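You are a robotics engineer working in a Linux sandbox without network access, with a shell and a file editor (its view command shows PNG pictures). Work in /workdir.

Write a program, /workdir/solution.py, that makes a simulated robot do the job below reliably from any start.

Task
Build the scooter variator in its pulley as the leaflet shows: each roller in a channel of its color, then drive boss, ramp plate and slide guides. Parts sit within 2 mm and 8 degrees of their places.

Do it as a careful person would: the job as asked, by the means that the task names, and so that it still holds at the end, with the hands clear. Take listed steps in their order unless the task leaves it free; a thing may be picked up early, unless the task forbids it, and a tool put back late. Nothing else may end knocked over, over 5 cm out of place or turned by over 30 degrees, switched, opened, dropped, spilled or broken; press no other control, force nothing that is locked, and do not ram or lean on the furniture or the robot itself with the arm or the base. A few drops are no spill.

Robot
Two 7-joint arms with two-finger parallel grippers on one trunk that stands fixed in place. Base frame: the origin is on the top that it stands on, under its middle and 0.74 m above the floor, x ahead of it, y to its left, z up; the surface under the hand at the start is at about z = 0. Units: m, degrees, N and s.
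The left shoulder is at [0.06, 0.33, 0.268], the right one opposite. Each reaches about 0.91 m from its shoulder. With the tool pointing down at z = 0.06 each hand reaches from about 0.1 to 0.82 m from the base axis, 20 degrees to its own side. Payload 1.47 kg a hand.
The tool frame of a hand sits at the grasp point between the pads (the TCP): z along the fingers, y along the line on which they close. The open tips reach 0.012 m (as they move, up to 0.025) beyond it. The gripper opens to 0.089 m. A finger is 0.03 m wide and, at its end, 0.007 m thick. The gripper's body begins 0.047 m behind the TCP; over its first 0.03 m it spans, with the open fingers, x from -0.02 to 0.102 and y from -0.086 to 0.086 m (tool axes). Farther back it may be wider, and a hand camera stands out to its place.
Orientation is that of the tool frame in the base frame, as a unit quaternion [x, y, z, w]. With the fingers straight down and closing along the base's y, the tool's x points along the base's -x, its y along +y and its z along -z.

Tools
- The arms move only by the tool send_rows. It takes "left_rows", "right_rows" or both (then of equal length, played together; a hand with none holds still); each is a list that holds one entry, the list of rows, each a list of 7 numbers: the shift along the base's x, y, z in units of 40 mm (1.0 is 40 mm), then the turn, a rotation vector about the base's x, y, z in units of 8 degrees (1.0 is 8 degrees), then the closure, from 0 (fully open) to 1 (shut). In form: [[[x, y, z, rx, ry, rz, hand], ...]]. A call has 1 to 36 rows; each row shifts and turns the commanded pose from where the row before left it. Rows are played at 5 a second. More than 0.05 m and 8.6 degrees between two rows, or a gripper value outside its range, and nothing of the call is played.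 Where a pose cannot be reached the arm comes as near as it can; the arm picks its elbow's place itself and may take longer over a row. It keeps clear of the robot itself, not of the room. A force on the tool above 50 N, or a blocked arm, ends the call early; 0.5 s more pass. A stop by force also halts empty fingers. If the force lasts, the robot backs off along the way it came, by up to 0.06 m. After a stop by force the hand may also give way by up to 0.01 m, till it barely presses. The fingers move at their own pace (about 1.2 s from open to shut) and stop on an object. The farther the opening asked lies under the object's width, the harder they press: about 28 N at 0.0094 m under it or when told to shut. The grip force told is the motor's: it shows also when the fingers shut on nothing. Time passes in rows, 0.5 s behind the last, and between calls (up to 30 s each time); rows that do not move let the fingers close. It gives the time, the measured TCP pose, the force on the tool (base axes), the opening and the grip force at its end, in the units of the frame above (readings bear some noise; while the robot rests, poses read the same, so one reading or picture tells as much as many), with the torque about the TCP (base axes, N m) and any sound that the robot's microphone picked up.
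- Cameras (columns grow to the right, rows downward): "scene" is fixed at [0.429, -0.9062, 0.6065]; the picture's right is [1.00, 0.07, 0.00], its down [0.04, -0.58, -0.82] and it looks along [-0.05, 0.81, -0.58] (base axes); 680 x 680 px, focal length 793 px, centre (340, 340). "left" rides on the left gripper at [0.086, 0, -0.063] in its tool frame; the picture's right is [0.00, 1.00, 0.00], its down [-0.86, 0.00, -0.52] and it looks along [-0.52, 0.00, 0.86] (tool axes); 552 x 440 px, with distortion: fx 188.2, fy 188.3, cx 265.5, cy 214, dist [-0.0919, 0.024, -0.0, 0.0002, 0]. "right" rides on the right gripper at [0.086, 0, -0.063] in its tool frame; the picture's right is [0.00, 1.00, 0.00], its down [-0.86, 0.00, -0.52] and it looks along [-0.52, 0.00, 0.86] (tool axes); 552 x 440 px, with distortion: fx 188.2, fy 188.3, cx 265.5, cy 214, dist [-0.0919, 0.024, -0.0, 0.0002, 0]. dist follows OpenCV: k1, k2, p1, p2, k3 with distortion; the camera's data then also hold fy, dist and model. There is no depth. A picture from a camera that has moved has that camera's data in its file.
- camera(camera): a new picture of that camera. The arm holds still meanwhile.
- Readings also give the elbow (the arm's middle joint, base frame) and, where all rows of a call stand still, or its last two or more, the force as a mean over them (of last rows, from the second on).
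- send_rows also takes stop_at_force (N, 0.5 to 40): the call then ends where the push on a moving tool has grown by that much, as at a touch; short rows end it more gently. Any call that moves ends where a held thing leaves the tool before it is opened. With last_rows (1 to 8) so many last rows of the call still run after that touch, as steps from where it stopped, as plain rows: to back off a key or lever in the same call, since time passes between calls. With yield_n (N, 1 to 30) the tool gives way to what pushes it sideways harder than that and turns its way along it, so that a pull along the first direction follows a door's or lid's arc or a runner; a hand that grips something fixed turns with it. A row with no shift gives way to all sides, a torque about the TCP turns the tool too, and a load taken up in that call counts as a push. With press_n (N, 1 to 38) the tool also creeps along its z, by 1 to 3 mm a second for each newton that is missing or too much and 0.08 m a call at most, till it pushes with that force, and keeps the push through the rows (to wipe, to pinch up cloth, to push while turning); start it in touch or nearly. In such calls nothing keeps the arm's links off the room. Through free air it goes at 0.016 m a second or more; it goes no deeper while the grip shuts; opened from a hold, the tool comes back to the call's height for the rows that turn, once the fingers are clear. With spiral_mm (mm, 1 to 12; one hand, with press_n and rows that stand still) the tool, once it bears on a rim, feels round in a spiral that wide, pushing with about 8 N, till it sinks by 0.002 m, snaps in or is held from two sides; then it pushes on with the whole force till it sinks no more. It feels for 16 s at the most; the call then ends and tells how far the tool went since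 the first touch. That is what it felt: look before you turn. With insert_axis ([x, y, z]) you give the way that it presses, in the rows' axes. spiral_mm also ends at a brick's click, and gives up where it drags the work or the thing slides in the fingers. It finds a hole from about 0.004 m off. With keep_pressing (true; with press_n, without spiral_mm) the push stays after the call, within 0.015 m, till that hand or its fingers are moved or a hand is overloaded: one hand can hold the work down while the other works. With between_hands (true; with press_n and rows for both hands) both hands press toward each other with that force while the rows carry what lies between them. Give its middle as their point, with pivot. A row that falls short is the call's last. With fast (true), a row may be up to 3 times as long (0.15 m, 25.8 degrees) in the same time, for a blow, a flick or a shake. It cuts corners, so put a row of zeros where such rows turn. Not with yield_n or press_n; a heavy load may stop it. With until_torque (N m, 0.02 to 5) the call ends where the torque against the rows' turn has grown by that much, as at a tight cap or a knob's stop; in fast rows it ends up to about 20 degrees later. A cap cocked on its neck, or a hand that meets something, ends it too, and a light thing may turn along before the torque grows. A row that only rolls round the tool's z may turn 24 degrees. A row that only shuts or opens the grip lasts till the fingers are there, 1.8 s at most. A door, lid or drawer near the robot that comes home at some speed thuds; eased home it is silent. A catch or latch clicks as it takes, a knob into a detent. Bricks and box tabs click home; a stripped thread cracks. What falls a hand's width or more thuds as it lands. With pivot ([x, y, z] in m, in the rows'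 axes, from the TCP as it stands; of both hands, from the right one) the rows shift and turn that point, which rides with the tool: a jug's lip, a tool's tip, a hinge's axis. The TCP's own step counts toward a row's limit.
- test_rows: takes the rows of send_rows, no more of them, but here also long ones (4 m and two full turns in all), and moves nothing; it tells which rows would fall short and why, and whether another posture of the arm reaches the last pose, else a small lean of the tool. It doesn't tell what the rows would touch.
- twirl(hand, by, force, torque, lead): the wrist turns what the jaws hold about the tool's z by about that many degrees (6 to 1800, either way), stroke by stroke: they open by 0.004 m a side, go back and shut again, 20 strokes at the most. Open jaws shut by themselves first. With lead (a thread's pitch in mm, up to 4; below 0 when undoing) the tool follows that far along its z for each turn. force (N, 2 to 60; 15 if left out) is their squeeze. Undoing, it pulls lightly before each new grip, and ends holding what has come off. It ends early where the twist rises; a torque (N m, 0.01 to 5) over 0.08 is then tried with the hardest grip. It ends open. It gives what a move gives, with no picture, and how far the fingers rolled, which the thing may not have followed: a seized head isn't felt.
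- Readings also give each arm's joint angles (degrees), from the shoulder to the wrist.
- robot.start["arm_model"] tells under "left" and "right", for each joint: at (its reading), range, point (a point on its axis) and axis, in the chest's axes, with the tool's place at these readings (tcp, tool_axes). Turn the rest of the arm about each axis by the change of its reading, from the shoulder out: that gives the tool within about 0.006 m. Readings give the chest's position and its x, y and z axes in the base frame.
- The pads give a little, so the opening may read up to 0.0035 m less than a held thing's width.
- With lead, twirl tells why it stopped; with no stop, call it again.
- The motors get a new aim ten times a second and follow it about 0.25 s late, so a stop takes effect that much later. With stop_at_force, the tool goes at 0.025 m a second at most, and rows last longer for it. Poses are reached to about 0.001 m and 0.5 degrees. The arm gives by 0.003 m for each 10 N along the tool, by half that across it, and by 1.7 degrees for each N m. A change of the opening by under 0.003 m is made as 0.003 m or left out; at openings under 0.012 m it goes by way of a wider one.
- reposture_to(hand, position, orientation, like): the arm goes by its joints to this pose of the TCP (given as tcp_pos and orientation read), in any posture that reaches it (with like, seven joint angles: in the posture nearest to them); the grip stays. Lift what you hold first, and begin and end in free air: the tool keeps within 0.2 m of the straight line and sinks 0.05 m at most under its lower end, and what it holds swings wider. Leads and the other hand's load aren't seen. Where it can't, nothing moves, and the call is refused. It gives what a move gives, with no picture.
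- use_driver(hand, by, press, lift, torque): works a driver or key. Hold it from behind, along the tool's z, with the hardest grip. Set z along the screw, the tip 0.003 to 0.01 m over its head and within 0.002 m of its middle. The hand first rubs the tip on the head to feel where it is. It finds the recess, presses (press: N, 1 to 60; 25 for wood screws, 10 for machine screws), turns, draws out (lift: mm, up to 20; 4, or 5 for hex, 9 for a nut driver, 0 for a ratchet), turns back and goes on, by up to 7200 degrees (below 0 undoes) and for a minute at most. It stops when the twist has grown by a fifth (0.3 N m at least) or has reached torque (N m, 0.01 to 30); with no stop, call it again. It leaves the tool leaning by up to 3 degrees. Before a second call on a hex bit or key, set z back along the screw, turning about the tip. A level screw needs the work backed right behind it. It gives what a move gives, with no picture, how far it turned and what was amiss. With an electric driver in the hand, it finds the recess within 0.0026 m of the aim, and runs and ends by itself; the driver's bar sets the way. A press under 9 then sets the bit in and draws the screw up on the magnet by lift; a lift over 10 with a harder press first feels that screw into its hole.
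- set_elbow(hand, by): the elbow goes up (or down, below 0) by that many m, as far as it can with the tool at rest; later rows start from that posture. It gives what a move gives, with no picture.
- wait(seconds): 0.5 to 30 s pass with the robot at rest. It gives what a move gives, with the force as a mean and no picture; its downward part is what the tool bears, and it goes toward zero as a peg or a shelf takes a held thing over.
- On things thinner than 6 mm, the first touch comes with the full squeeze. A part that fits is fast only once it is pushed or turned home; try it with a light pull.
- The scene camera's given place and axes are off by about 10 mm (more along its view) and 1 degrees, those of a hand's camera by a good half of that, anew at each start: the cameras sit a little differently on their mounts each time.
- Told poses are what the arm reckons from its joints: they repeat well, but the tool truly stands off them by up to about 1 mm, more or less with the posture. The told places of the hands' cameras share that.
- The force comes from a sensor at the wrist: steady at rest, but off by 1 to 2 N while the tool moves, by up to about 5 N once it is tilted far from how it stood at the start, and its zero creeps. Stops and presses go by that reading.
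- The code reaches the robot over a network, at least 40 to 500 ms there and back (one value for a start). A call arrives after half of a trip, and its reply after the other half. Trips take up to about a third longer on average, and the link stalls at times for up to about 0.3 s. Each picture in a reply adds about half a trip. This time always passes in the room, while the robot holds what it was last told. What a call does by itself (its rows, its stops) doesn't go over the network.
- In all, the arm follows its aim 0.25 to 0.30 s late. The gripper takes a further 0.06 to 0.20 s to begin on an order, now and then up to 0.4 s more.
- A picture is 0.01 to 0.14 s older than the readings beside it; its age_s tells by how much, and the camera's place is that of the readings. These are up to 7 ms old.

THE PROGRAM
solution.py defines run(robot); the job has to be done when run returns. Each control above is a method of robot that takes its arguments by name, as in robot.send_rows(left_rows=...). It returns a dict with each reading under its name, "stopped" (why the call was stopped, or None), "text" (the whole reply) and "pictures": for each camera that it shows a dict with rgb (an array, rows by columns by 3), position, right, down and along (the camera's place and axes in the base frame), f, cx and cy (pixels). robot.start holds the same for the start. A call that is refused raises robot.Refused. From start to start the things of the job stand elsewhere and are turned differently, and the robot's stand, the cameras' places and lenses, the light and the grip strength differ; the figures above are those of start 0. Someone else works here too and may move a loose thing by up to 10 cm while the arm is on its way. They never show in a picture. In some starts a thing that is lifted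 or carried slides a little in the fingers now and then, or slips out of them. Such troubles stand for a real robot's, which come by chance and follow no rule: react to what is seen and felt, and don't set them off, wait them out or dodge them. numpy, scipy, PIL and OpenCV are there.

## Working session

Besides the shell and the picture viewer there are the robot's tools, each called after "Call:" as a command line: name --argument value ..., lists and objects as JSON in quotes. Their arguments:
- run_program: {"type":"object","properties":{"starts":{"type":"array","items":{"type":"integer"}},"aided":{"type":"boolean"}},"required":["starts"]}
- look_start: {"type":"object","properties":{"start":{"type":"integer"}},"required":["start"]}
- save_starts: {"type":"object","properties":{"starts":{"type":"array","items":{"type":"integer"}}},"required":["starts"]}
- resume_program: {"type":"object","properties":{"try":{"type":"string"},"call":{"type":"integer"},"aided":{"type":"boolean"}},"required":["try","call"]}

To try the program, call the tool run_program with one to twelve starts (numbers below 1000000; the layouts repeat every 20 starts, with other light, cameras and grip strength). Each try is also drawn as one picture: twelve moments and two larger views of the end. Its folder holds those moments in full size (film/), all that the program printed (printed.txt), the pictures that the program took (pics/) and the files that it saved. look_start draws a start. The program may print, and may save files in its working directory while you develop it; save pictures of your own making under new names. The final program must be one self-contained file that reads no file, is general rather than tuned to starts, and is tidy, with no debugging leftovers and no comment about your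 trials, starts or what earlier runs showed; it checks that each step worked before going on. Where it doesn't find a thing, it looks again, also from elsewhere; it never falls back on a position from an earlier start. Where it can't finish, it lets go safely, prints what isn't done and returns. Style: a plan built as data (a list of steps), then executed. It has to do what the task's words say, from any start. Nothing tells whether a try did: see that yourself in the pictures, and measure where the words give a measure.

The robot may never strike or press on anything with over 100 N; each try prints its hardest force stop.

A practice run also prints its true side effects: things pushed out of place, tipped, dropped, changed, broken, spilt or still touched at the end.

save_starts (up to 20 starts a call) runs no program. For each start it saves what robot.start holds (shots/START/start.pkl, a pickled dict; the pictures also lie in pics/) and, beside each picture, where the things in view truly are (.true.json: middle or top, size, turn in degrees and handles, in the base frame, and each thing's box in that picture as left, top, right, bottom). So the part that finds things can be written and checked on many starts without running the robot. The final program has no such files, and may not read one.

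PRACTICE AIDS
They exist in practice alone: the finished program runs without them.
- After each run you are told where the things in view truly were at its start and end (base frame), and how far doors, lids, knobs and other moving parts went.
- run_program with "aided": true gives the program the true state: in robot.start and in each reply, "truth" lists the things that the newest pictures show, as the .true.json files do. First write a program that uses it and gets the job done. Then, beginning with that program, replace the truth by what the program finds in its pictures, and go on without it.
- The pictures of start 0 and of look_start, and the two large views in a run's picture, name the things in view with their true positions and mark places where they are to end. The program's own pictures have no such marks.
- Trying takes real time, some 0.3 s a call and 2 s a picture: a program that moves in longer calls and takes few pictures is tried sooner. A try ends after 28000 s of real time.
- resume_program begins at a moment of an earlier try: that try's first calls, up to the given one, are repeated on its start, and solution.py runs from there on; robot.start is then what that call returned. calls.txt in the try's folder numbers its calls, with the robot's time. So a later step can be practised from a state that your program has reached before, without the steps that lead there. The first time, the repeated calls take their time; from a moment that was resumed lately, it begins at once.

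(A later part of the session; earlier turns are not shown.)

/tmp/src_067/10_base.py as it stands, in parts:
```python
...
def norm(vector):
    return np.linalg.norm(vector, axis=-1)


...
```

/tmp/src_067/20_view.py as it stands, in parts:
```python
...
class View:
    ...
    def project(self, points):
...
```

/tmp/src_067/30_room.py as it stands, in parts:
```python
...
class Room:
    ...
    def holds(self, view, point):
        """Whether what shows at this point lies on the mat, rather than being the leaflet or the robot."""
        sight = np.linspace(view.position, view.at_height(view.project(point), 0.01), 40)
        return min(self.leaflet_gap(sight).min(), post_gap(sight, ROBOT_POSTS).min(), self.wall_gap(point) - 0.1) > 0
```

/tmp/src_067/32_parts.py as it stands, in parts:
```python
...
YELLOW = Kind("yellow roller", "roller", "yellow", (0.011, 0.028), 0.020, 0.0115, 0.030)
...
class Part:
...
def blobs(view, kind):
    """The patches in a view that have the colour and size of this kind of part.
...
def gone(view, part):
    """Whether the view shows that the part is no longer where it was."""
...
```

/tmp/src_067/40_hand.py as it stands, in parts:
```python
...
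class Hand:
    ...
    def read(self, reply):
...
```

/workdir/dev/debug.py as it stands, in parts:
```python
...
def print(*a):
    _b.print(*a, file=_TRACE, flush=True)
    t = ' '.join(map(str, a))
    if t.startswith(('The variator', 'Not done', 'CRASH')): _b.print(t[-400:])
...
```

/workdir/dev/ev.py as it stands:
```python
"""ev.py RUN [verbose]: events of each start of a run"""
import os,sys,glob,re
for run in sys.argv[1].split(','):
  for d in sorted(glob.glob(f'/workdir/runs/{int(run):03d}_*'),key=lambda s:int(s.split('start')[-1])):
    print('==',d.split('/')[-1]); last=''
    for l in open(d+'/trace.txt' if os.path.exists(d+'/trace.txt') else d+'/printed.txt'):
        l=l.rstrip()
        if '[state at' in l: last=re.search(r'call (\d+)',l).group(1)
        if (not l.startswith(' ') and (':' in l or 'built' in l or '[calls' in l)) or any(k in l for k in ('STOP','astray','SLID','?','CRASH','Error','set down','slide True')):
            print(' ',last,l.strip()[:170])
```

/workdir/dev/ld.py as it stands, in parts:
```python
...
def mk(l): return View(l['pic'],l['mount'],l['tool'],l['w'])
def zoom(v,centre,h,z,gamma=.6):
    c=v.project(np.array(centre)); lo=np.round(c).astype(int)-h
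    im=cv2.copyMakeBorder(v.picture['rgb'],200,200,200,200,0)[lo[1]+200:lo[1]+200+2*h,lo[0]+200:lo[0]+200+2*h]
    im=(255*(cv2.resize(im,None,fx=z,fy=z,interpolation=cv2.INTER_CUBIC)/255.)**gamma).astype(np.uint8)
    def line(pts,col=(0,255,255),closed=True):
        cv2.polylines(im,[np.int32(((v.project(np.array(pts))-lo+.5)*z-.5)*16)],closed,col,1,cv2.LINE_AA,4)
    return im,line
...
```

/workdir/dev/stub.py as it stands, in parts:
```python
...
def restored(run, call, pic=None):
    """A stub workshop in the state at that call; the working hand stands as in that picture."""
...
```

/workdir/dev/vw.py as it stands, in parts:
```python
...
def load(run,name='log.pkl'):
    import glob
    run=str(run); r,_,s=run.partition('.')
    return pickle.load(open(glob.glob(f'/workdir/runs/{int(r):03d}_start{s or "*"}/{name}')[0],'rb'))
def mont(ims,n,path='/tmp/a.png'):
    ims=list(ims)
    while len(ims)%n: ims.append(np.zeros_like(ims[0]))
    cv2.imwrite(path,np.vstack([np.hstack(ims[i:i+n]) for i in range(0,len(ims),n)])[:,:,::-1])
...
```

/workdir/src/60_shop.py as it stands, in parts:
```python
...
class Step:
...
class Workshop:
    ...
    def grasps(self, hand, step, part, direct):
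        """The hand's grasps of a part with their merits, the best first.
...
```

Call:
run_program --starts '[148,149,150,151,152,153,154,155]' --aided true

```text
start 148: the program ran to its end; ended at 1565 s after 920 calls; force stops 0; side effects: none; picture: runs/068_start148/film.png
truly, at the start (base frame, m): red roller middle [0.432, 0.569, 0.02], turned -114.0 degrees; yellow roller middle [0.411, 0.521, 0.02], turned -114.0 degrees; red roller middle [0.39, 0.474, 0.02], turned -114.0 degrees; yellow roller middle [0.481, 0.547, 0.02], turned -114.0 degrees; red roller middle [0.461, 0.5, 0.02], turned -114.0 degrees; yellow roller middle [0.44, 0.452, 0.02], turned -114.0 degrees; drive boss middle [0.121, -0.037, 0.025], turned 113.0 degrees; ramp plate middle [0.212, 0.133, 0.01], turned -27.0 degrees; slide guide middle [0.11, 0.064, 0.008], turned 84.0 degrees; slide guide middle [0.171, 0.388, 0.008], turned 73.0 degrees; slide guide middle [0.392, 0.13, 0.008], turned -49.0 degrees; leaflet middle [0.509, 0.013, 0.133], turned -135.0 degrees; roller rest middle [0.436, 0.51, 0.007], turned -114.0 degrees; variator pulley middle [0.357, 0.279, 0.035], turned -135.0 degrees
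truly, at the end (base frame, m): drive boss middle [0.357, 0.28, 0.041], turned -177.0 degrees; ramp plate middle [0.357, 0.28, 0.055], turned -17.0 degrees; slide guide middle [0.401, 0.29, 0.056], turned 13.0 degrees; slide guide middle [0.325, 0.314, 0.056], turned 133.0 degrees; slide guide middle [0.344, 0.236, 0.056], turned -106.0 degrees; variator pulley middle [0.357, 0.28, 0.035], turned -137.0 degrees; roller rest middle [0.435, 0.51, 0.007], turned -114.0 degrees; leaflet middle [0.509, 0.013, 0.133], turned -135.0 degrees; belt cleaner can middle [0.255, -0.396, 0.095], turned -121.0 degrees
The variator is built.

start 149: the program ran to its end; ended at 677 s after 413 calls; force stops 0; side effects: none; picture: runs/068_start149/film.png
truly, at the start (base frame, m): red roller middle [0.429, 0.445, 0.02], turned -126.0 degrees; yellow roller middle [0.398, 0.403, 0.02], turned -126.0 degrees; red roller middle [0.368, 0.361, 0.02], turned -126.0 degrees; yellow roller middle [0.472, 0.413, 0.02], turned -126.0 degrees; red roller middle [0.442, 0.371, 0.02], turned -126.0 degrees; yellow roller middle [0.411, 0.329, 0.02], turned -126.0 degrees; drive boss middle [0.56, 0.19, 0.025], turned -136.0 degrees; ramp plate middle [0.202, 0.057, 0.01], turned 17.0 degrees; slide guide middle [0.474, 0.138, 0.008], turned 32.0 degrees; slide guide middle [0.321, -0.002, 0.008], turned -58.0 degrees; roller rest middle [0.42, 0.386, 0.007], turned -126.0 degrees; variator pulley middle [0.357, 0.209, 0.035], turned -135.0 degrees; leaflet middle [0.636, 0.021, 0.133], turned -146.0 degrees
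truly, at the end (base frame, m): red roller middle [0.337, 0.187, 0.036], turned -133.0 degrees; yellow roller middle [0.368, 0.251, 0.036], turned 49.0 degrees; red roller middle [0.385, 0.202, 0.036], turned 167.0 degrees; yellow roller middle [0.365, 0.181, 0.036], turned 107.0 degrees; red roller middle [0.348, 0.236, 0.036], turned 108.0 degrees; yellow roller middle [0.328, 0.215, 0.036], turned 167.0 degrees; drive boss middle [0.56, 0.19, 0.025], turned -136.0 degrees; ramp plate middle [0.202, 0.057, 0.01], turned 17.0 degrees; slide guide middle [0.474, 0.138, 0.008], turned 32.0 degrees; slide guide middle [0.065, 0.119, 0.008], turned 97.0 degrees; slide guide middle [0.321, -0.002, 0.008], turned -58.0 degrees; variator pulley middle [0.357, 0.208, 0.035], turned -133.0 degrees; roller rest middle [0.42, 0.386, 0.007], turned -126.0 degrees; leaflet middle [0.636, 0.021, 0.133], turned -146.0 degrees
Not done: yellow roller at 300 degrees, drive boss, ramp plate, slide guide at 30 degrees, slide guide at 150 degrees, slide guide at 270 degrees

start 150: the program ran to its end; ended at 1732 s after 1133 calls; force stops 0; side effects: va roller5 on the floor; picture: runs/068_start150/film.png
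truly, at the start (base frame, m): red roller middle [0.316, 0.417, 0.02], turned -106.0 degrees; yellow roller middle [0.302, 0.367, 0.02], turned -106.0 degrees; red roller middle [0.287, 0.317, 0.02], turned -106.0 degrees; yellow roller middle [0.368, 0.402, 0.02], turned -106.0 degrees; red roller middle [0.354, 0.352, 0.02], turned -106.0 degrees; yellow roller middle [0.339, 0.302, 0.02], turned -106.0 degrees; drive boss middle [0.421, 0.181, 0.025], turned 178.0 degrees; ramp plate middle [0.385, -0.177, 0.01], turned 11.0 degrees; slide guide middle [0.398, 0.046, 0.008], turned -16.0 degrees; slide guide middle [0.313, 0.028, 0.008], turned -66.0 degrees; leaflet middle [0.617, 0.094, 0.133], turned -89.0 degrees; variator pulley middle [0.305, 0.15, 0.035], turned -90.0 degrees; roller rest middle [0.328, 0.359, 0.007], turned -106.0 degrees
truly, at the end (base frame, m): red roller middle [0.305, 0.122, 0.036], turned 91.0 degrees; yellow roller middle [0.28, 0.135, 0.036], turned -149.0 degrees; red roller middle [0.279, 0.164, 0.036], turned 152.0 degrees; yellow roller middle [0.304, 0.179, 0.036], turned -88.0 degrees; red roller middle [0.329, 0.166, 0.036], turned -148.0 degrees; drive boss middle [0.421, 0.181, 0.025], turned 178.0 degrees; ramp plate middle [0.385, -0.177, 0.01], turned 11.0 degrees; slide guide middle [0.398, 0.046, 0.008], turned -16.0 degrees; slide guide middle [0.162, -0.129, 0.008], turned -151.0 degrees; slide guide middle [0.337, -0.056, 0.008], turned 23.0 degrees; belt cleaner can middle [0.71, -0.4, 0.095], turned -76.0 degrees; leaflet middle [0.617, 0.094, 0.133], turned -89.0 degrees; variator pulley middle [0.305, 0.151, 0.035], turned -88.0 degrees
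Not done: yellow roller at 300 degrees, drive boss, ramp plate, slide guide at 30 degrees, slide guide at 150 degrees, slide guide at 270 degrees

start 151: the program ran to its end; ended at 1435 s after 990 calls; force stops 0; side effects: none; picture: runs/068_start151/film.png
truly, at the start (base frame, m): red roller middle [0.252, 0.398, 0.02], turned -63.0 degrees; yellow roller middle [0.275, 0.352, 0.02], turned -63.0 degrees; red roller middle [0.299, 0.306, 0.02], turned -63.0 degrees; yellow roller middle [0.3, 0.423, 0.02], turned -63.0 degrees; red roller middle [0.323, 0.376, 0.02], turned -63.0 degrees; yellow roller middle [0.347, 0.33, 0.02], turned -63.0 degrees; drive boss middle [0.099, -0.034, 0.025], turned -3.0 degrees; ramp plate middle [0.307, -0.105, 0.01], turned -23.0 degrees; slide guide middle [0.169, 0.038, 0.008], turned 47.0 degrees; slide guide middle [0.342, 0.112, 0.008], turned -127.0 degrees; leaflet middle [0.505, 0.051, 0.133], turned -88.0 degrees; variator pulley middle [0.205, 0.15, 0.035], turned -90.0 degrees
truly, at the end (base frame, m): red roller middle [0.206, 0.12, 0.036], turned -89.0 degrees; yellow roller middle [0.053, 0.031, 0.01], turned -40.0 degrees; red roller middle [0.23, 0.164, 0.036], turned -149.0 degrees; yellow roller middle [0.231, 0.135, 0.036], turned -29.0 degrees; red roller middle [0.18, 0.163, 0.036], turned 151.0 degrees; yellow roller middle [0.204, 0.178, 0.036], turned -89.0 degrees; drive boss middle [0.099, -0.034, 0.025], turned -3.0 degrees; ramp plate middle [0.307, -0.105, 0.01], turned -23.0 degrees; slide guide middle [0.169, 0.038, 0.008], turned 47.0 degrees; slide guide middle [0.191, -0.176, 0.008], turned 177.0 degrees; slide guide middle [0.342, 0.112, 0.008], turned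 -127.0 degrees; variator pulley middle [0.206, 0.149, 0.035], turned -89.0 degrees; leaflet middle [0.505, 0.051, 0.133], turned -88.0 degrees; roller rest middle [0.3, 0.364, 0.007], turned -63.0 degrees
Not done: yellow roller at 180 degrees, drive boss, ramp plate, slide guide at 30 degrees, slide guide at 150 degrees, slide guide at 270 degrees

start 152: the program ran to its end; ended at 1762 s after 968 calls; force stops 0; side effects: none; picture: runs/068_start152/film.png
truly, at the start (base frame, m): red roller middle [0.326, 0.402, 0.02], turned -104.0 degrees; yellow roller middle [0.314, 0.351, 0.02], turned -104.0 degrees; red roller middle [0.302, 0.301, 0.02], turned -104.0 degrees; yellow roller middle [0.379, 0.389, 0.02], turned -104.0 degrees; red roller middle [0.367, 0.339, 0.02], turned -104.0 degrees; yellow roller middle [0.354, 0.288, 0.02], turned -104.0 degrees; drive boss middle [0.133, 0.14, 0.025], turned -92.0 degrees; ramp plate middle [0.334, -0.219, 0.01], turned 81.0 degrees; slide guide middle [0.22, -0.129, 0.008], turned 152.0 degrees; slide guide middle [0.393, 0.006, 0.008], turned 150.0 degrees; slide guide middle [0.352, -0.12, 0.008], turned 85.0 degrees; leaflet middle [0.592, 0.076, 0.133], turned -83.0 degrees; variator pulley middle [0.255, 0.1, 0.035], turned -90.0 degrees; roller rest middle [0.34, 0.344, 0.007], turned -104.0 degrees
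truly, at the end (base frame, m): yellow roller middle [0.229, 0.086, 0.036], turned -153.0 degrees; drive boss middle [0.255, 0.1, 0.041], turned -94.0 degrees; ramp plate middle [0.255, 0.1, 0.055], turned 27.0 degrees; slide guide middle [0.28, 0.138, 0.056], turned 57.0 degrees; slide guide middle [0.209, 0.102, 0.056], turned 177.0 degrees; slide guide middle [0.276, 0.058, 0.056], turned -63.0 degrees; variator pulley middle [0.255, 0.099, 0.035], turned -93.0 degrees; leaflet middle [0.592, 0.076, 0.133], turned -83.0 degrees; roller rest middle [0.34, 0.344, 0.007], turned -104.0 degrees
The variator is built.

start 153: the program ran to its end; ended at 1977 s after 1161 calls; force stops 0; side effects: none; picture: runs/068_start153/film.png
truly, at the start (base frame, m): red roller middle [0.072, -0.144, 0.02], turned -53.0 degrees; yellow roller middle [0.104, -0.185, 0.02], turned -53.0 degrees; red roller middle [0.135, -0.227, 0.02], turned -53.0 degrees; yellow roller middle [0.115, -0.111, 0.02], turned -53.0 degrees; red roller middle [0.147, -0.152, 0.02], turned -53.0 degrees; yellow roller middle [0.178, -0.194, 0.02], turned -53.0 degrees; drive boss middle [0.526, -0.246, 0.025], turned -26.0 degrees; ramp plate middle [0.522, -0.407, 0.01], turned -7.0 degrees; slide guide middle [0.489, -0.522, 0.008], turned -81.0 degrees; slide guide middle [0.274, -0.449, 0.008], turned 172.0 degrees; slide guide middle [0.328, -0.574, 0.008], turned -160.0 degrees; leaflet middle [0.614, -0.107, 0.133], turned -50.0 degrees; variator pulley middle [0.357, -0.279, 0.035], turned -45.0 degrees
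truly, at the end (base frame, m): red roller middle [0.364, -0.251, 0.036], turned -105.0 degrees; yellow roller middle [0.104, -0.185, 0.02], turned -53.0 degrees; red roller middle [0.377, -0.3, 0.036], turned -45.0 degrees; yellow roller middle [0.335, -0.259, 0.036], turned -45.0 degrees; red roller middle [0.328, -0.287, 0.036], turned -168.0 degrees; yellow roller middle [0.349, -0.307, 0.036], turned -104.0 degrees; drive boss middle [0.526, -0.246, 0.025], turned -26.0 degrees; ramp plate middle [0.522, -0.407, 0.01], turned -7.0 degrees; slide guide middle [0.489, -0.522, 0.008], turned -81.0 degrees; slide guide middle [0.274, -0.449, 0.008], turned 172.0 degrees; slide guide middle [0.328, -0.574, 0.008], turned -160.0 degrees; variator pulley middle [0.356, -0.279, 0.035], turned -45.0 degrees; leaflet middle [0.614, -0.107, 0.133], turned -50.0 degrees; roller rest middle [0.126, -0.169, 0.007], turned -53.0 degrees
Not done: yellow roller at 300 degrees, drive boss, ramp plate, slide guide at 30 degrees, slide guide at 150 degrees, slide guide at 270 degrees

start 154: the program ran to its end; ended at 1034 s after 630 calls; force stops 0; side effects: va roller4 on the floor; picture: runs/068_start154/film.png
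truly, at the start (base frame, m): red roller middle [0.258, 0.365, 0.02], turned -92.0 degrees; yellow roller middle [0.256, 0.313, 0.02], turned -92.0 degrees; red roller middle [0.254, 0.261, 0.02], turned -92.0 degrees; yellow roller middle [0.312, 0.363, 0.02], turned -92.0 degrees; red roller middle [0.31, 0.311, 0.02], turned -92.0 degrees; yellow roller middle [0.308, 0.259, 0.02], turned -92.0 degrees; drive boss middle [0.381, 0.125, 0.025], turned -104.0 degrees; ramp plate middle [0.32, -0.097, 0.01], turned 93.0 degrees; slide guide middle [0.113, 0.084, 0.008], turned -56.0 degrees; slide guide middle [0.06, -0.148, 0.008], turned -26.0 degrees; slide guide middle [0.2, -0.214, 0.008], turned -42.0 degrees; leaflet middle [0.586, 0.082, 0.133], turned -94.0 degrees; variator pulley middle [0.255, 0.1, 0.035], turned -90.0 degrees; roller rest middle [0.283, 0.312, 0.007], turned -92.0 degrees
truly, at the end (base frame, m): red roller middle [0.229, 0.113, 0.036], turned 154.0 degrees; yellow roller middle [0.256, 0.313, 0.02], turned -92.0 degrees; red roller middle [0.279, 0.117, 0.036], turned -146.0 degrees; drive boss middle [0.381, 0.125, 0.025], turned -105.0 degrees; ramp plate middle [0.32, -0.097, 0.01], turned 93.0 degrees; slide guide middle [0.113, 0.084, 0.008], turned -56.0 degrees; slide guide middle [0.06, -0.148, 0.008], turned -26.0 degrees; slide guide middle [0.2, -0.214, 0.008], turned -42.0 degrees; variator pulley middle [0.255, 0.1, 0.035], turned -86.0 degrees; roller rest middle [0.283, 0.312, 0.007], turned -92.0 degrees; leaflet middle [0.586, 0.082, 0.133], turned -94.0 degrees
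Not done: red roller at 240 degrees, yellow roller at 60 degrees, yellow roller at 180 degrees, yellow roller at 300 degrees, drive boss, ramp plate, slide guide at 30 degrees, slide guide at 150 degrees, slide guide at 270 degrees

start 155: the program ran to its end; ended at 673 s after 366 calls; force stops 0; side effects: none; picture: runs/068_start155/film.png
truly, at the start (base frame, m): red roller middle [0.284, 0.355, 0.02], turned -61.0 degrees; yellow roller middle [0.31, 0.309, 0.02], turned -61.0 degrees; red roller middle [0.335, 0.264, 0.02], turned -61.0 degrees; yellow roller middle [0.332, 0.381, 0.02], turned -61.0 degrees; red roller middle [0.357, 0.336, 0.02], turned -61.0 degrees; yellow roller middle [0.383, 0.29, 0.02], turned -61.0 degrees; drive boss middle [0.149, -0.189, 0.025], turned -147.0 degrees; ramp plate middle [0.278, -0.038, 0.01], turned 109.0 degrees; slide guide middle [0.237, -0.145, 0.008], turned 89.0 degrees; slide guide middle [0.177, 0.032, 0.008], turned -179.0 degrees; slide guide middle [0.28, -0.149, 0.008], turned 108.0 degrees; leaflet middle [0.577, 0.092, 0.133], turned -90.0 degrees; roller rest middle [0.334, 0.322, 0.007], turned -61.0 degrees; variator pulley middle [0.255, 0.15, 0.035], turned -90.0 degrees
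truly, at the end (base frame, m): red roller middle [0.229, 0.163, 0.036], turned -27.0 degrees; yellow roller middle [0.31, 0.309, 0.02], turned -61.0 degrees; red roller middle [0.279, 0.166, 0.036], turned -147.0 degrees; yellow roller middle [0.331, 0.381, 0.02], turned -61.0 degrees; red roller middle [0.08, 0.256, 0.008], turned 11.0 degrees; yellow roller middle [0.382, 0.29, 0.02], turned -61.0 degrees; drive boss middle [0.149, -0.189, 0.025], turned -147.0 degrees; ramp plate middle [0.278, -0.038, 0.01], turned 109.0 degrees; slide guide middle [0.237, -0.145, 0.008], turned 89.0 degrees; slide guide middle [0.177, 0.032, 0.008], turned -179.0 degrees; slide guide middle [0.28, -0.149, 0.008], turned 108.0 degrees; variator pulley middle [0.255, 0.15, 0.035], turned -87.0 degrees; roller rest middle [0.334, 0.322, 0.007], turned -61.0 degrees; leaflet middle [0.577, 0.092, 0.133], turned -90.0 degrees
Not done: red roller at 240 degrees, yellow roller at 60 degrees, yellow roller at 180 degrees, yellow roller at 300 degrees, drive boss, ramp plate, slide guide at 30 degrees, slide guide at 150 degrees, slide guide at 270 degrees
```

```bash
cd /workdir && python3 dev/ev.py 68 | cut -c1-130 | grep -v "set down\|test drop\|TEST DROP\|calls" | head -200
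```

```text
== 068_start148
  124 [call 142 STOP] stopped in row 5 (left hand): the held thing left the tool; the commanded pose is now the measured one
  124 yellow roller at 60 degrees: the yellow roller slipped out of the fingers
  151 LANDED? r 91 a 59 z 10 tilt 90 yaw 56
  151 LANDED? r 191 a -46 z 20 tilt 90 yaw 136
  244 yellow roller at 300 degrees: the yellow roller is not where it was seen
  247 yellow roller at 300 degrees: the yellow roller has moved
  270 LANDED? r 29 a 62 z 36 tilt 90 yaw 60
  270 LANDED? r 29 a 179 z 36 tilt 90 yaw 1
  456 LANDED? r 154 a -178 z 8 tilt 0 yaw -151
  517 LANDED? r 98 a -178 z 8 tilt 0 yaw -83
  517 LANDED? r 154 a -178 z 8 tilt 0 yaw -151
  622 LANDED? r 101 a -89 z 8 tilt 0 yaw -77
  622 LANDED? r 46 a 150 z 56 tilt 0 yaw 150
  746 [call 768 STOP] stopped in row 5 (left hand): the held thing left the tool; the commanded pose is now the measured one
  746 slide guide at 30 degrees: the slide guide slipped out of the fingers
  791 slide guide at 30 degrees: the slide guide has moved
  859 The variator is built.
== 068_start149
  4 LANDED? r 107 a -3 z 8 tilt 0 yaw -4
  4 LANDED? r 184 a -43 z 20 tilt 90 yaw 129
  155 [call 176 STOP] stopped in row 23 (left hand): the held thing left the tool; the commanded pose is now the measured one
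  155 red roller at 240 degrees: the red roller slipped out of the fingers
  277 LANDED? r 45 a -32 z 37 tilt 97 yaw -58
  277 LANDED? r 28 a 180 z 37 tilt 90 yaw -0
  277 LANDED? r 30 a 58 z 37 tilt 90 yaw 60
  277 astray yellow roller [ 36.4 -24.2  41. ]
  310 yellow roller at 300 degrees: the left hand finds no way
  310 astray yellow roller [ 36.1 -23.5  41. ]
  319 yellow roller at 300 degrees: the left hand finds no way
  319 astray yellow roller [ 36.4 -24.   41. ]
  328 yellow roller at 300 degrees: the right hand finds no way
  328 astray yellow roller [ 35.9 -23.5  41. ]
  367 yellow roller at 300 degrees: the right hand finds no way
  367 astray yellow roller [ 35.9 -23.6  41. ]
  376 yellow roller at 300 degrees: the right hand finds no way
  376 astray yellow roller [ 36.  -23.3  41. ]
  385 yellow roller at 300 degrees: the right hand finds no way
  385 astray yellow roller [ 35.9 -23.3  41. ]
  394 yellow roller at 300 degrees: the right hand finds no way
  394 astray yellow roller [ 36.1 -23.5  41. ]
  403 yellow roller at 300 degrees: the right hand finds no way
  403 astray yellow roller [ 35.9 -23.4  41. ]
  403 Giving up: the yellow roller at 300 degrees has failed 9 times
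  403 Not done: yellow roller at 300 degrees, drive boss, ramp plate, slide guide at 30 degrees, slide guide at 150 degrees, slide
== 068_start150
  80 LANDED? r 93 a 121 z 10 tilt 90 yaw 144
  80 LANDED? r 168 a 66 z 20 tilt 90 yaw -136
  80 LANDED? r 29 a 1 z 36 tilt 90 yaw -179
  173 LANDED? r 30 a 119 z 36 tilt 90 yaw 120
  173 LANDED? r 29 a 3 z 36 tilt 90 yaw 180
  267 LANDED? r 29 a 60 z 37 tilt 90 yaw -120
  333 yellow roller at 300 degrees: the yellow roller is not where it was seen
  442 yellow roller at 300 degrees: the yellow roller is not where it was seen
  530 yellow roller at 300 degrees: the yellow roller is not where it was seen
  616 yellow roller at 300 degrees: the yellow roller is not where it was seen
  700 yellow roller at 300 degrees: the yellow roller is not where it was seen
  788 yellow roller at 300 degrees: the yellow roller is not where it was seen
  872 yellow roller at 300 degrees: the yellow roller is not where it was seen
  960 yellow roller at 300 degrees: the yellow roller is not where it was seen
  1044 yellow roller at 300 degrees: the yellow roller is not where it was seen
  1044 Giving up: the yellow roller at 300 degrees has failed 9 times
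  1044 Not done: yellow roller at 300 degrees, drive boss, ramp plate, slide guide at 30 degrees, slide guide at 150 degrees, slid
== 068_start151
  70 LANDED? r 29 a -1 z 37 tilt 90 yaw -180
  70 LANDED? r 151 a 178 z 9 tilt 0 yaw 85
  165 [pic 29 seat_straight] held [2.8 0.2 4.2] tilt 90 SLID
  199 LANDED? r 88 a 61 z 11 tilt 90 yaw -107
  268 LANDED? r 194 a -175 z 11 tilt 90 yaw -73
  268 LANDED? r 88 a 64 z 11 tilt 90 yaw -104
  268 LANDED? r 28 a 61 z 37 tilt 90 yaw -119
  304 yellow roller at 180 degrees: the yellow roller cannot be grasped
  378 LANDED? r 194 a -175 z 10 tilt 90 yaw -73
  378 LANDED? r 92 a -60 z 10 tilt 90 yaw -61
  378 LANDED? r 28 a 63 z 36 tilt 90 yaw -119
  410 roller? [0.75 0.85 0.  ]
  440 yellow roller at 180 degrees: the yellow roller is not where it was seen
  531 yellow roller at 180 degrees: the yellow roller is not where it was seen
  621 yellow roller at 180 degrees: the yellow roller is not where it was seen
  712 yellow roller at 180 degrees: the yellow roller is not where it was seen
  805 yellow roller at 180 degrees: the yellow roller is not where it was seen
  897 yellow roller at 180 degrees: no yellow roller is in reach
  897 roller? [0.74 0.85 0.  ]
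  897 Giving up: the yellow roller at 180 degrees has failed 9 times
  897 Not done: yellow roller at 180 degrees, drive boss, ramp plate, slide guide at 30 degrees, slide guide at 150 degrees, slide
== 068_start152
  100 LANDED? r 29 a -123 z 41 tilt 38 yaw -26
  100 LANDED? r 30 a 3 z 36 tilt 91 yaw -178
  100 LANDED? r 29 a 118 z 36 tilt 90 yaw 120
  100 roller? [0.85 0.33 0.8 ]
  100 astray red roller [-16.7 -27.2  41. ]
  132 astray red roller [-20.  -31.8  41. ]
  154 red roller at 240 degrees: the left hand finds no way
  154 astray red roller [-19.9 -32.1  41. ]
  163 red roller at 240 degrees: the left hand finds no way
  163 astray red roller [-19.9 -31.9  41. ]
  336 yellow roller at 300 degrees: the yellow roller is not where it was seen
  464 ramp plate: the ramp plate has moved
  543 LANDED? r 175 a 20 z 8 tilt 90 yaw 12
  616 LANDED? r 47 a 30 z 56 tilt 0 yaw 30
  616 LANDED? r 175 a 20 z 8 tilt 90 yaw 12
  728 LANDED? r 47 a 30 z 56 tilt 0 yaw 30
  728 LANDED? r 151 a -110 z 8 tilt 49 yaw 90
  912 The variator is built.
== 068_start153
  4 [call 47 STOP] stopped in row 10 (right hand): the held thing left the tool; the commanded pose is now the measured one
  4 red roller at 0 degrees: the red roller slipped out of the fingers
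  118 LANDED? r 28 a 0 z 36 tilt 90 yaw 180
  118 LANDED? r 44 a 92 z 36 tilt 83 yaw 81
  118 astray red roller [-2.6 43.4 41. ]
  209 [call 237 STOP] stopped in row 21 (left hand): the held thing left the tool; the commanded pose is now the measured one
  209 red roller at 240 degrees: the red roller slipped out of the fingers
  290 LANDED? r 158 a 59 z 8 tilt 180 yaw -17
  290 LANDED? r 197 a 76 z 20 tilt 90 yaw -132
  416 yellow roller at 300 degrees: the yellow roller is not where it was seen
  497 yellow roller at 300 degrees: the yellow roller is not where it was seen
  580 yellow roller at 300 degrees: the yellow roller is not where it was seen
  664 yellow roller at 300 degrees: the yellow roller is not where it was seen
  746 yellow roller at 300 degrees: the yellow roller is not where it was seen
  828 yellow roller at 300 degrees: the yellow roller is not where it was seen
  912 yellow roller at 300 degrees: the yellow roller is not where it was seen
  996 yellow roller at 300 degrees: the yellow roller is not where it was seen
  1079 yellow roller at 300 degrees: the yellow roller is not where it was seen
  1079 Giving up: the yellow roller at 300 degrees has failed 9 times
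  1079 Not done: yellow roller at 300 degrees, drive boss, ramp plate, slide guide at 30 degrees, slide guide at 150 degrees, slid
== 068_start154
  4 LANDED? r 160 a 60 z 20 tilt 90 yaw -122
  4 LANDED? r 113 a -29 z 10 tilt 90 yaw 2
  136 red roller at 240 degrees: the red roller has moved
  157 red roller at 240 degrees: the red roller has moved
  178 red roller at 240 degrees: the red roller has moved
  226 LANDED? r 29 a 122 z 36 tilt 90 yaw 120
  226 LANDED? r 28 a -1 z 36 tilt 90 yaw 180
  259 red roller at 240 degrees: no red roller is in reach
  361 red roller at 240 degrees: no red roller is in reach
  447 red roller at 240 degrees: no red roller is in reach
  543 red roller at 240 degrees: no red roller is in reach
  543 Giving up: the red roller at 240 degrees has failed 9 times
  543 Not done: red roller at 240 degrees, yellow roller at 60 degrees, yellow roller at 180 degrees, yellow roller at 300 degrees
== 068_start155
  65 LANDED? r 28 a 0 z 36 tilt 90 yaw -180
  134 red roller at 240 degrees: no red roller is in reach
  236 red roller at 240 degrees: no red roller is in reach
  319 red roller at 240 degrees: the right hand finds no way
  327 red roller at 240 degrees: the right hand finds no way
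  327 red roller at 240 degrees: the right hand finds no way
  327 red roller at 240 degrees: the right hand finds no way
  327 red roller at 240 degrees: no red roller is in reach
  365 red roller at 240 degrees: the right hand finds no way
  365 red roller at 240 degrees: the right hand finds no way
  365 Giving up: the red roller at 240 degrees has failed 9 times
  365 Not done: red roller at 240 degrees, yellow roller at 60 degrees, yellow roller at 180 degrees, yellow roller at 300 degrees
```

```bash
cd /workdir && grep -n "state at call 416" -B30 -A32 runs/068_start153/trace.txt | cut -c1-190 | grep -v "hypo\|hovers\|tilted\|search"; cat > /tmp/t4.py <<'E'
exec(open('/workdir/dev/stub.py').read())
S=load('68.153','states.pkl'); print(list(S))
for c in (4,290,416,497):
    s=restored('68.153',c)
    print(c,[(p.kind.name[:3],p.position[:2].round(3).tolist(),round(p.doubt,2)) for p in s.parts])
s=restored('68.153',416)
for p in s.parts:
    if p.kind is YELLOW:
        for h in s.hands: print(p.position.round(3),h.side,[len(s.grasps(h,Step(YELLOW,300),p,d)) for d in (True,False)])
E
python3 /tmp/t4.py
```

```text
191-    examined [ 325.2 -129.1   11.3] 0.3 [ 325.5 -128.9    7.9] 59.7 up [ 0. -1.  0.] 0.057
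192-    choices [(4.3, [0.33, -0.13], 'right', True), (3.6, [0.33, -0.13], 'left', True), (1.0, [0.33, -0.13], 'right', False)]
193-    [pic 58 pick]
194-    again [ 0.1 -0.1 -0.6] 0.029 grasp [240.   0.] 0.015 0.029
195-    gripped 0.0148 [-0.1 -0.2  0.3] [ 0.  -0.5  0. ]
196-    [pic 59 seat_straight] held [-0.6  0.2  0.4] tilt 90
197-    pulley [ 0.06 -0.12  0.01 -0.12] 100.0
198-    down [-0.1  0.1 -0.6  0.2  0.2] [ 0.1 -0.5 -0.4]
199-    [pic 60 review]
200-    pulley [-0.07  0.6  -1.3   0.14] 123.0
201-yellow roller at 180 degrees
202-    [state at call 380, cpu 82]
203-    choices [(2.8, [0.18, -0.19], 'right', True), (1.7, [0.18, -0.19], 'left', True), (-0.5, [0.18, -0.19], 'right', False)]
204-    [pic 61 examine]
205-    [pic 62 examine]
209-    examined [ 178.5 -193.5   18.7] 0.2 [ 178.3 -193.7   20.9] 127.7 up [ 0. -1.  0.] 0.054
210-    choices [(2.7, [0.18, -0.19], 'right', True), (2.0, [0.18, -0.19], 'left', True), (-0.7, [0.18, -0.19], 'right', False)]
211-    [pic 63 pick]
212-    again [-0.4  0.1 -0.6] 0.017 grasp [-52. -22.] 0.015 0.029
213-    gripped 0.0152 [-0.2 -0.3  0.4] [-0.3 -0.2  0.4]
214-    [pic 64 seat_straight] held [-0.1 -0.   1.8] tilt 90
215-    pulley [ 0.08 -0.34  0.05 -0.16] 87.0
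216-    down [-0.3 -0.2  0.1 -0.  -0. ] [-0.2 -0.5 -0.1]
217-    [pic 65 review]
218-    pulley [-0.6  -0.35 -1.9  -0.02] 107.0
219-yellow roller at 300 degrees
220:    [state at call 416, cpu 89]
221-    choices []
234-    choices [(-1.4, [0.51, -0.39], 'right', True), (-1.8, [0.54, -0.41], 'right', True), (-5.6, [0.51, -0.39], 'right', False)]
235-    [pic 78 examine]
236-yellow roller at 300 degrees: the yellow roller is not where it was seen
237-yellow roller at 300 degrees
238-    [state at call 497, cpu 93]
239-    choices []
251-    [unreach] left [  0.056  -0.079   0.28  300.      0.   ] 5 left hand would fall short: row 2, 3, 4, 5 (row 2: the arm would meet the other arm; short by 0.032 m and 34.0 degrees; ano
[56, 118, 151, 178, 209, 247, 290, 324, 349, 380, 416, 497, 580, 664, 746, 828, 912, 996, 1079]Traceback (most recent call last):
  File "/tmp/t4.py", line 4, in <module>
    s=restored('68.153',c)
  File "<string>", line 21, in restored
KeyError: 4
```

```bash
cd /workdir && sed -i 's/(4,290,416,497)/(56,290,416,497)/' /tmp/t4.py; cat >> /tmp/t4.py <<'E'
L=load('68.153'); P=np.array([0.104,-0.185,0.02]); ims=[]
for i,l in enumerate(L[:80]):
    v=mk(l); px=v.project(P)
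    if not (np.isfinite(px).all() and 10<px[0]<540 and 10<px[1]<300): continue
    b=[b for b in blobs(v,YELLOW) if norm(b.position[:2]-P[:2])<0.025]
    print(i,l['tag'],l['side'],v.position.round(2),[(x.position.round(3).tolist(),round(x.doubt,2),s.room.holds(v,x.position)) for x in b], 'gone',gone(v,Part(YELLOW,P,0.3)))
    if i in (61,62,63) or i>65: ims.append(zoom(v,P,45,3)[0])
mont(ims[:12],4)
E
python3 /tmp/t4.py | cut -c1-420
```

```text
[56, 118, 151, 178, 209, 247, 290, 324, 349, 380, 416, 497, 580, 664, 746, 828, 912, 996, 1079]
56 [('ram', [0.524, -0.396], np.float64(0.33)), ('dri', [0.528, -0.247], np.float64(0.41)), ('yel', [0.511, -0.394], np.float64(2.54)), ('sli', [0.491, -0.523], np.float64(0.34)), ('yel', [0.177, -0.194], np.float64(0.16)), ('yel', [0.509, -0.429], np.float64(2.85)), ('sli', [0.273, -0.451], np.float64(0.28)), ('sli', [0.332, -0.583], np.float64(0.33)), ('red', [0.133, -0.228], np.float64(0.17)), ('yel', [0.101, -0.1
290 [('ram', [0.524, -0.396], np.float64(0.33)), ('dri', [0.528, -0.247], np.float64(0.41)), ('yel', [0.511, -0.394], np.float64(2.54)), ('sli', [0.49, -0.523], np.float64(0.37)), ('yel', [0.179, -0.193], np.float64(0.16)), ('yel', [0.509, -0.429], np.float64(2.85)), ('sli', [0.272, -0.452], np.float64(0.25)), ('sli', [0.332, -0.583], np.float64(0.33)), ('yel', [0.104, -0.185], np.float64(0.16)), ('yel', [0.116, -0.1
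416 [('ram', [0.519, -0.396], np.float64(0.33)), ('dri', [0.528, -0.247], np.float64(0.41)), ('yel', [0.511, -0.394], np.float64(2.54)), ('sli', [0.49, -0.523], np.float64(0.37)), ('yel', [0.509, -0.429], np.float64(2.85)), ('sli', [0.272, -0.451], np.float64(0.28)), ('sli', [0.332, -0.583], np.float64(0.33)), ('yel', [0.103, -0.186], np.float64(0.16)), ('yel', [0.54, -0.414], np.float64(2.71)), ('yel', [0.094, -0.18
497 [('ram', [0.529, -0.404], np.float64(0.35)), ('dri', [0.526, -0.246], np.float64(0.35)), ('sli', [0.488, -0.524], np.float64(0.21)), ('sli', [0.272, -0.45], np.float64(0.31)), ('sli', [0.332, -0.583], np.float64(0.33)), ('yel', [0.103, -0.186], np.float64(0.16)), ('yel', [0.54, -0.414], np.float64(2.71)), ('yel', [0.094, -0.182], np.float64(0.38)), ('sli', [0.042, -0.031], np.float64(2.32)), ('sli', [0.432, 0.002
[ 0.511 -0.394  0.02 ] left [0, 0]
[ 0.511 -0.394  0.02 ] right [64, 74]
[ 0.509 -0.429  0.02 ] left [0, 0]
[ 0.509 -0.429  0.02 ] right [64, 74]
[ 0.103 -0.186  0.02 ] left [0, 0]
[ 0.103 -0.186  0.02 ] right [0, 0]
[ 0.54  -0.414  0.02 ] left [0, 0]
[ 0.54  -0.414  0.02 ] right [64, 74]
[ 0.094 -0.182  0.02 ] left [0, 0]
[ 0.094 -0.182  0.02 ] right [0, 0]
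1 look_round right [ 0.29 -0.57  0.33] [([0.111, -0.202, 0.02], np.float64(0.52), np.True_)] gone False
2 calibrate right [ 0.39 -0.37  0.18] [([0.117, -0.194, 0.02], np.float64(0.36), np.True_)] gone False
5 calibrate right [ 0.41 -0.17  0.21] [([0.097, -0.181, 0.02], np.float64(0.37), np.True_)] gone False
7 examine right [ 0.14 -0.15  0.17] [([0.101, -0.186, 0.02], np.float64(0.16), np.True_)] gone False
8 examine right [ 0.06 -0.15  0.17] [([0.103, -0.185, 0.02], np.float64(0.16), np.True_)] gone False
9 pick right [ 0.09 -0.07  0.12] [([0.101, -0.186, 0.02], np.float64(0.15), np.True_)] gone False
10 free_hand right [ 0.27 -0.06  0.23] [([0.101, -0.187, 0.02], np.float64(0.3), np.True_)] gone False
13 calibrate left [ 0.29 -0.34  0.21] [([0.112, -0.189, 0.02], np.float64(0.3), np.True_)] gone False
16 calibrate left [ 0.39 -0.24  0.18] [] gone False
17 examine left [ 0.08 -0.15  0.17] [([0.105, -0.185, 0.02], np.float64(0.45), np.True_)] gone False
18 examine left [ 0.14 -0.2   0.17] [([0.104, -0.186, 0.02], np.float64(0.15), np.True_)] gone False
19 pick left [ 0.11 -0.2   0.15] [([0.105, -0.185, 0.02], np.float64(0.13), np.True_)] gone False
20 seat_straight left [ 0.34 -0.33  0.18] [([0.097, -0.184, 0.02], np.float64(0.62), np.True_)] gone False
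22 review left [ 0.35 -0.31  0.18] [([0.097, -0.185, 0.02], np.float64(0.33), np.True_)] gone False
27 free_hand left [ 0.26 -0.33  0.23] [([0.103, -0.186, 0.02], np.float64(0.3), np.True_)] gone False
31 review left [ 0.39 -0.27  0.18] [] gone False
32 examine left [ 0.31 -0.13  0.17] [([0.102, -0.186, 0.02], np.float64(0.26), np.True_)] gone False
37 examine left [ 0.13 -0.24  0.17] [([0.104, -0.185, 0.02], np.float64(0.16), np.True_)] gone False
38 examine left [ 0.24 -0.14  0.17] [([0.105, -0.184, 0.02], np.float64(0.21), np.True_)] gone False
39 pick left [ 0.07 -0.13  0.1 ] [([0.103, -0.184, 0.02], np.float64(0.1), np.True_)] gone False
42 examine right [0.12 0.07 0.17] [] gone False
47 examine right [ 0.12 -0.12  0.17] [([0.103, -0.186, 0.02], np.float64(0.16), np.True_)] gone False
48 examine right [ 0.18 -0.17  0.17] [([0.103, -0.186, 0.02], np.float64(0.17), np.True_)] gone False
49 pick right [ 0.16 -0.18  0.13] [([0.103, -0.186, 0.02], np.float64(0.13), np.True_)] gone False
50 _dropping_seat right [ 0.37 -0.28  0.22] [] gone False
51 free_hand right [ 0.35 -0.25  0.23] [([0.102, -0.187, 0.02], np.float64(0.33), np.True_)] gone False
53 examine right [ 0.25 -0.19  0.17] [([0.101, -0.188, 0.02], np.float64(0.21), np.True_)] gone False
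54 examine right [ 0.28 -0.25  0.17] [([0.102, -0.189, 0.02], np.float64(0.24), np.True_)] gone False
55 pick right [ 0.32 -0.1   0.09] [] gone False
56 examine right [ 0.33 -0.14  0.17] [] gone False
57 examine right [ 0.39 -0.19  0.17] [] gone False
61 examine right [ 0.18 -0.2   0.17] [([0.103, -0.186, 0.02], np.float64(0.16), np.True_)] gone False
62 examine right [ 0.21 -0.27  0.23] [([0.105, -0.186, 0.02], np.float64(0.25), np.True_)] gone False
63 pick right [ 0.11 -0.1   0.1 ] [([0.1, -0.186, 0.02], np.float64(0.12), np.True_)] gone False
67 search right [ 0.39 -0.36  0.35] [] gone False
68 search right [ 0.4  -0.21  0.35] [([0.105, -0.187, 0.02], np.float64(0.44), np.True_)] gone False
70 search right [ 0.24 -0.19  0.35] [([0.105, -0.185, 0.02], np.float64(0.35), np.True_)] gone False
73 search left [ 0.4  -0.26  0.35] [([0.104, -0.186, 0.02], np.float64(0.45), np.True_)] gone False
74 search left [ 0.4  -0.1   0.34] [([0.104, -0.186, 0.02], np.float64(0.45), np.True_)] gone False
76 search left [ 0.34 -0.18  0.35] [([0.106, -0.185, 0.02], np.float64(0.4), np.True_)] gone False
77 search left [ 0.01 -0.    0.35] [([0.105, -0.182, 0.02], np.float64(0.38), np.True_)] gone False
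```

View /tmp/a.png

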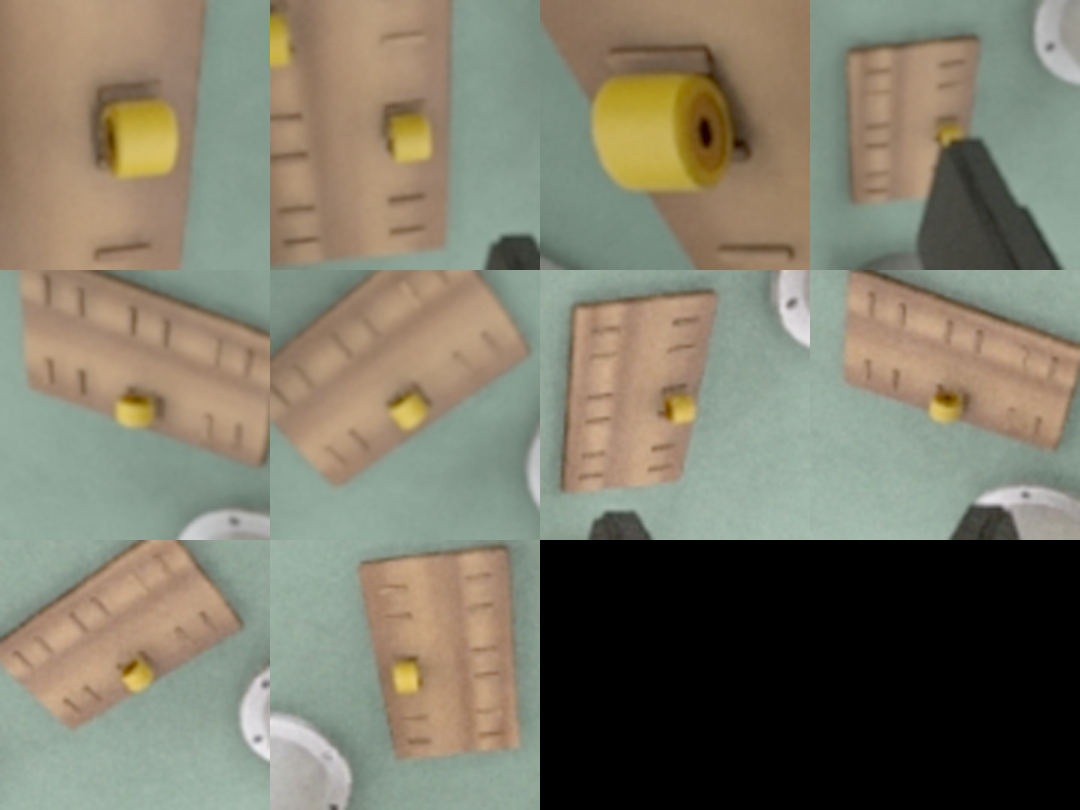

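```bash
cd /workdir && grep -n "state at call 277" -A14 runs/068_start149/trace.txt | cut -c1-170 | grep -v "hovers"; grep -n "state at call 304" -A14 runs/068_start151/trace.txt | cut -c1-170| grep -v "hovers"; grep -n "state at call 136" -A50 runs/068_start154/trace.txt | cut -c1-170 | grep -v "hovers\|hypo\|tilted"; cat > /tmp/t5.py <<'E'
exec(open('/workdir/dev/stub.py').read())
ims=[]
L=load('68.149'); I=[i for i,l in enumerate(L) if l['tag']=='examine' and l['call']>277][:2]
ims+=[zoom(mk(L[i]),[0.368,0.251,0.036],45,4)[0] for i in I]
L=load('68.151'); I=[i for i,l in enumerate(L) if l['tag']=='examine' and l['call']>304][:2]
ims+=[zoom(mk(L[i]),[0.053,0.031,0.01],90,2)[0] for i in I]
L=load('68.155'); P=np.array([0.08,0.256,0.008])
I=sorted((i for i,l in enumerate(L) if l['call']>134 and 30<mk(l).project(P)[0]<520 and 30<mk(l).project(P)[1]<280),key=lambda i:norm(mk(L[i]).position-P))[:2]
ims+=[zoom(mk(L[i]),P,60,3)[0] for i in I]
mont(ims,3)
E
python3 /tmp/t5.py
```

```text
155:    [state at call 277, cpu 61]
156-    choices [(4.0, [0.4, 0.4], 'left', True), (3.9, [0.25, 0.08], 'left', True), (3.1, [0.25, 0.08], 'right', True)]
157-    [pic 46 examine]
158-    [pic 47 examine]
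159-    hypotheses [(0, 0.063), (0, 0.063), (0, 0.063), (1, 0.221), (2, 0.235), (2, 0.247), (2, 0.247), (2, 0.239), (2, 0.236), (2, 0.244), (2, 0.243)]
161-    tilted 4.5 0.052
162-    examined [398.9 402.4  21.6] 0.3 [398.7 402.1  19.3] 53.5 up [ 0. -1.  0.] 0.063
163-    choices [(4.4, [0.4, 0.4], 'left', True), (1.7, [0.4, 0.4], 'right', True), (0.5, [0.4, 0.4], 'left', False)]
164-    [pic 48 pick]
165-    again [-0.1  0.2 -0.1] 0.041 grasp [234.   0.] 0.015 0.029
166-    gripped 0.0148 [ 0.7 -0.1  0.2] [-0.2 -0.2  0.3]
167-    TEST DROP? yellow roller at 300 degrees [8. 9.] 12.0
168-    [pic 49 _dropping_seat]
169-    LANDED? r 45 a -32 z 37 tilt 97 yaw -58
160:    [state at call 304, cpu 67]
161-    choices [(1.1, [0.06, 0.04], 'left', True), (0.5, [0.06, 0.04], 'right', True), (-1.5, [0.06, 0.04], 'left', False)]
162-    [pic 48 examine]
163-    [unreach] left [  0.053   0.031   0.102 200.      0.   ] 5 left hand would fall short: row 2, 3, 4, 5 (row 2: the arm would meet the robot's body; short by 0.018 
164-    [unreach] left [ 0.053  0.031  0.102 40.     0.   ] 5 left hand would fall short: row 4, 5 (row 4: the arm would meet the robot's body; short by 0.023 m and 22.0 
165-    [unreach] left [  0.073   0.031   0.102 180.      0.   ] 5 left hand would fall short: row 2, 3 (row 2: the arm would meet the robot's body; short by 0.014 m and 
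166-    [unreach] left [  0.053   0.031   0.161 120.      0.   ] 5 left hand would fall short: row 3, 4, 5 (row 3: the arm would meet the robot's body; short by 0.021 m a
167-    [unreach] left [  0.053   0.031   0.161 180.      0.   ] 5 left hand would fall short: row 2, 3, 4, 5 (row 2: the arm would meet the robot's body; short by 0.018 
168-    [pic 49 examine]
169-    hypotheses [(0, 0.078), (0, 0.084), (0, 0.078), (1, 0.13), (1, 0.136), (2, 0.104), (2, 0.093), (2, 0.104), (2, 0.093), (2, 0.101), (2, 0.092)]
171-    tilted 2.9 0.066
172-    examined [53.2 30.8 20. ] 0.0 [52.1 31.2  8.7] 139.8 up [ 0. -1.  0.] 0.078
173-    choices []
174-yellow roller at 180 degrees: the yellow roller cannot be grasped
68:    [state at call 136, cpu 27]
69-    choices [(-2.3, [0.36, 0.11], 'left', False), (-3.0, [0.36, 0.11], 'right', False)]
70-    [pic 23 examine]
71-    [pic 24 examine]
75-    examined [368.6 104.   11.9] 0.1 [368.3 104.3   7.5] 31.9 up [ 0. -1.  0.] 0.181
76-    choices [(2.9, [0.37, 0.1], 'left', True), (2.1, [0.37, 0.1], 'right', True), (-0.5, [0.37, 0.1], 'left', False)]
77-    [pic 25 pick]
78-    again [-0.   0.2 -0.6] 0.562 grasp [212.  12.] 0.015 0.029
79-red roller at 240 degrees: the red roller has moved
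80-    [pic 26 free_hand]
81-    [pic 27 review]
82-    pulley [-0.06 -0.04 -0.    0.02] 132.0
83-red roller at 240 degrees
84-    [state at call 157, cpu 34]
85-    choices [(-1.4, [0.37, 0.1], 'left', False), (-2.1, [0.37, 0.1], 'right', False)]
86-    [pic 28 examine]
87-    [pic 29 examine]
91-    examined [369.  104.6  20. ] 0.0 [368.5 104.6   9.6] 33.0 up [ 0. -1.  0.] 0.213
92-    choices [(1.3, [0.37, 0.1], 'left', True), (0.5, [0.37, 0.1], 'right', True), (-0.5, [0.37, 0.1], 'left', False)]
93-    [pic 30 pick]
94-    again [-0.  -0.  -0.5] 0.545 grasp [213.  12.] 0.015 0.029
95-red roller at 240 degrees: the red roller has moved
96-    [pic 31 free_hand]
97-    [pic 32 review]
98-    pulley [-0.03  0.13  0.02 -0.18] 127.0
99-red roller at 240 degrees
100-    [state at call 178, cpu 42]
101-    choices [(-2.6, [0.37, 0.1], 'left', False), (-3.3, [0.37, 0.1], 'right', False)]
102-    [pic 33 examine]
103-    [pic 34 examine]
107-    examined [368.9 104.6  20. ] 0.0 [368.4 104.6   9.3] 33.0 up [ 0. -1.  0.] 0.189
108-    choices [(-0.3, [0.37, 0.1], 'left', True), (-0.6, [0.37, 0.1], 'left', False), (-1.0, [0.37, 0.1], 'right', True)]
109-    [pic 35 pick]
110-    again [-0.  -0.1 -1. ] 0.559 grasp [213.  12.] 0.015 0.029
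111-red roller at 240 degrees: the red roller has moved
112-    [pic 36 free_hand]
113-    [pic 37 review]
114-    pulley [-0.11 -0.14  0.    0.16] 126.0
115-red roller at 240 degrees
116-    [state at call 199, cpu 50]
117-    choices [(-3.9, [0.37, 0.1], 'left', False), (-4.6, [0.37, 0.1], 'right', False)]
118-    [pic 38 examine]
```

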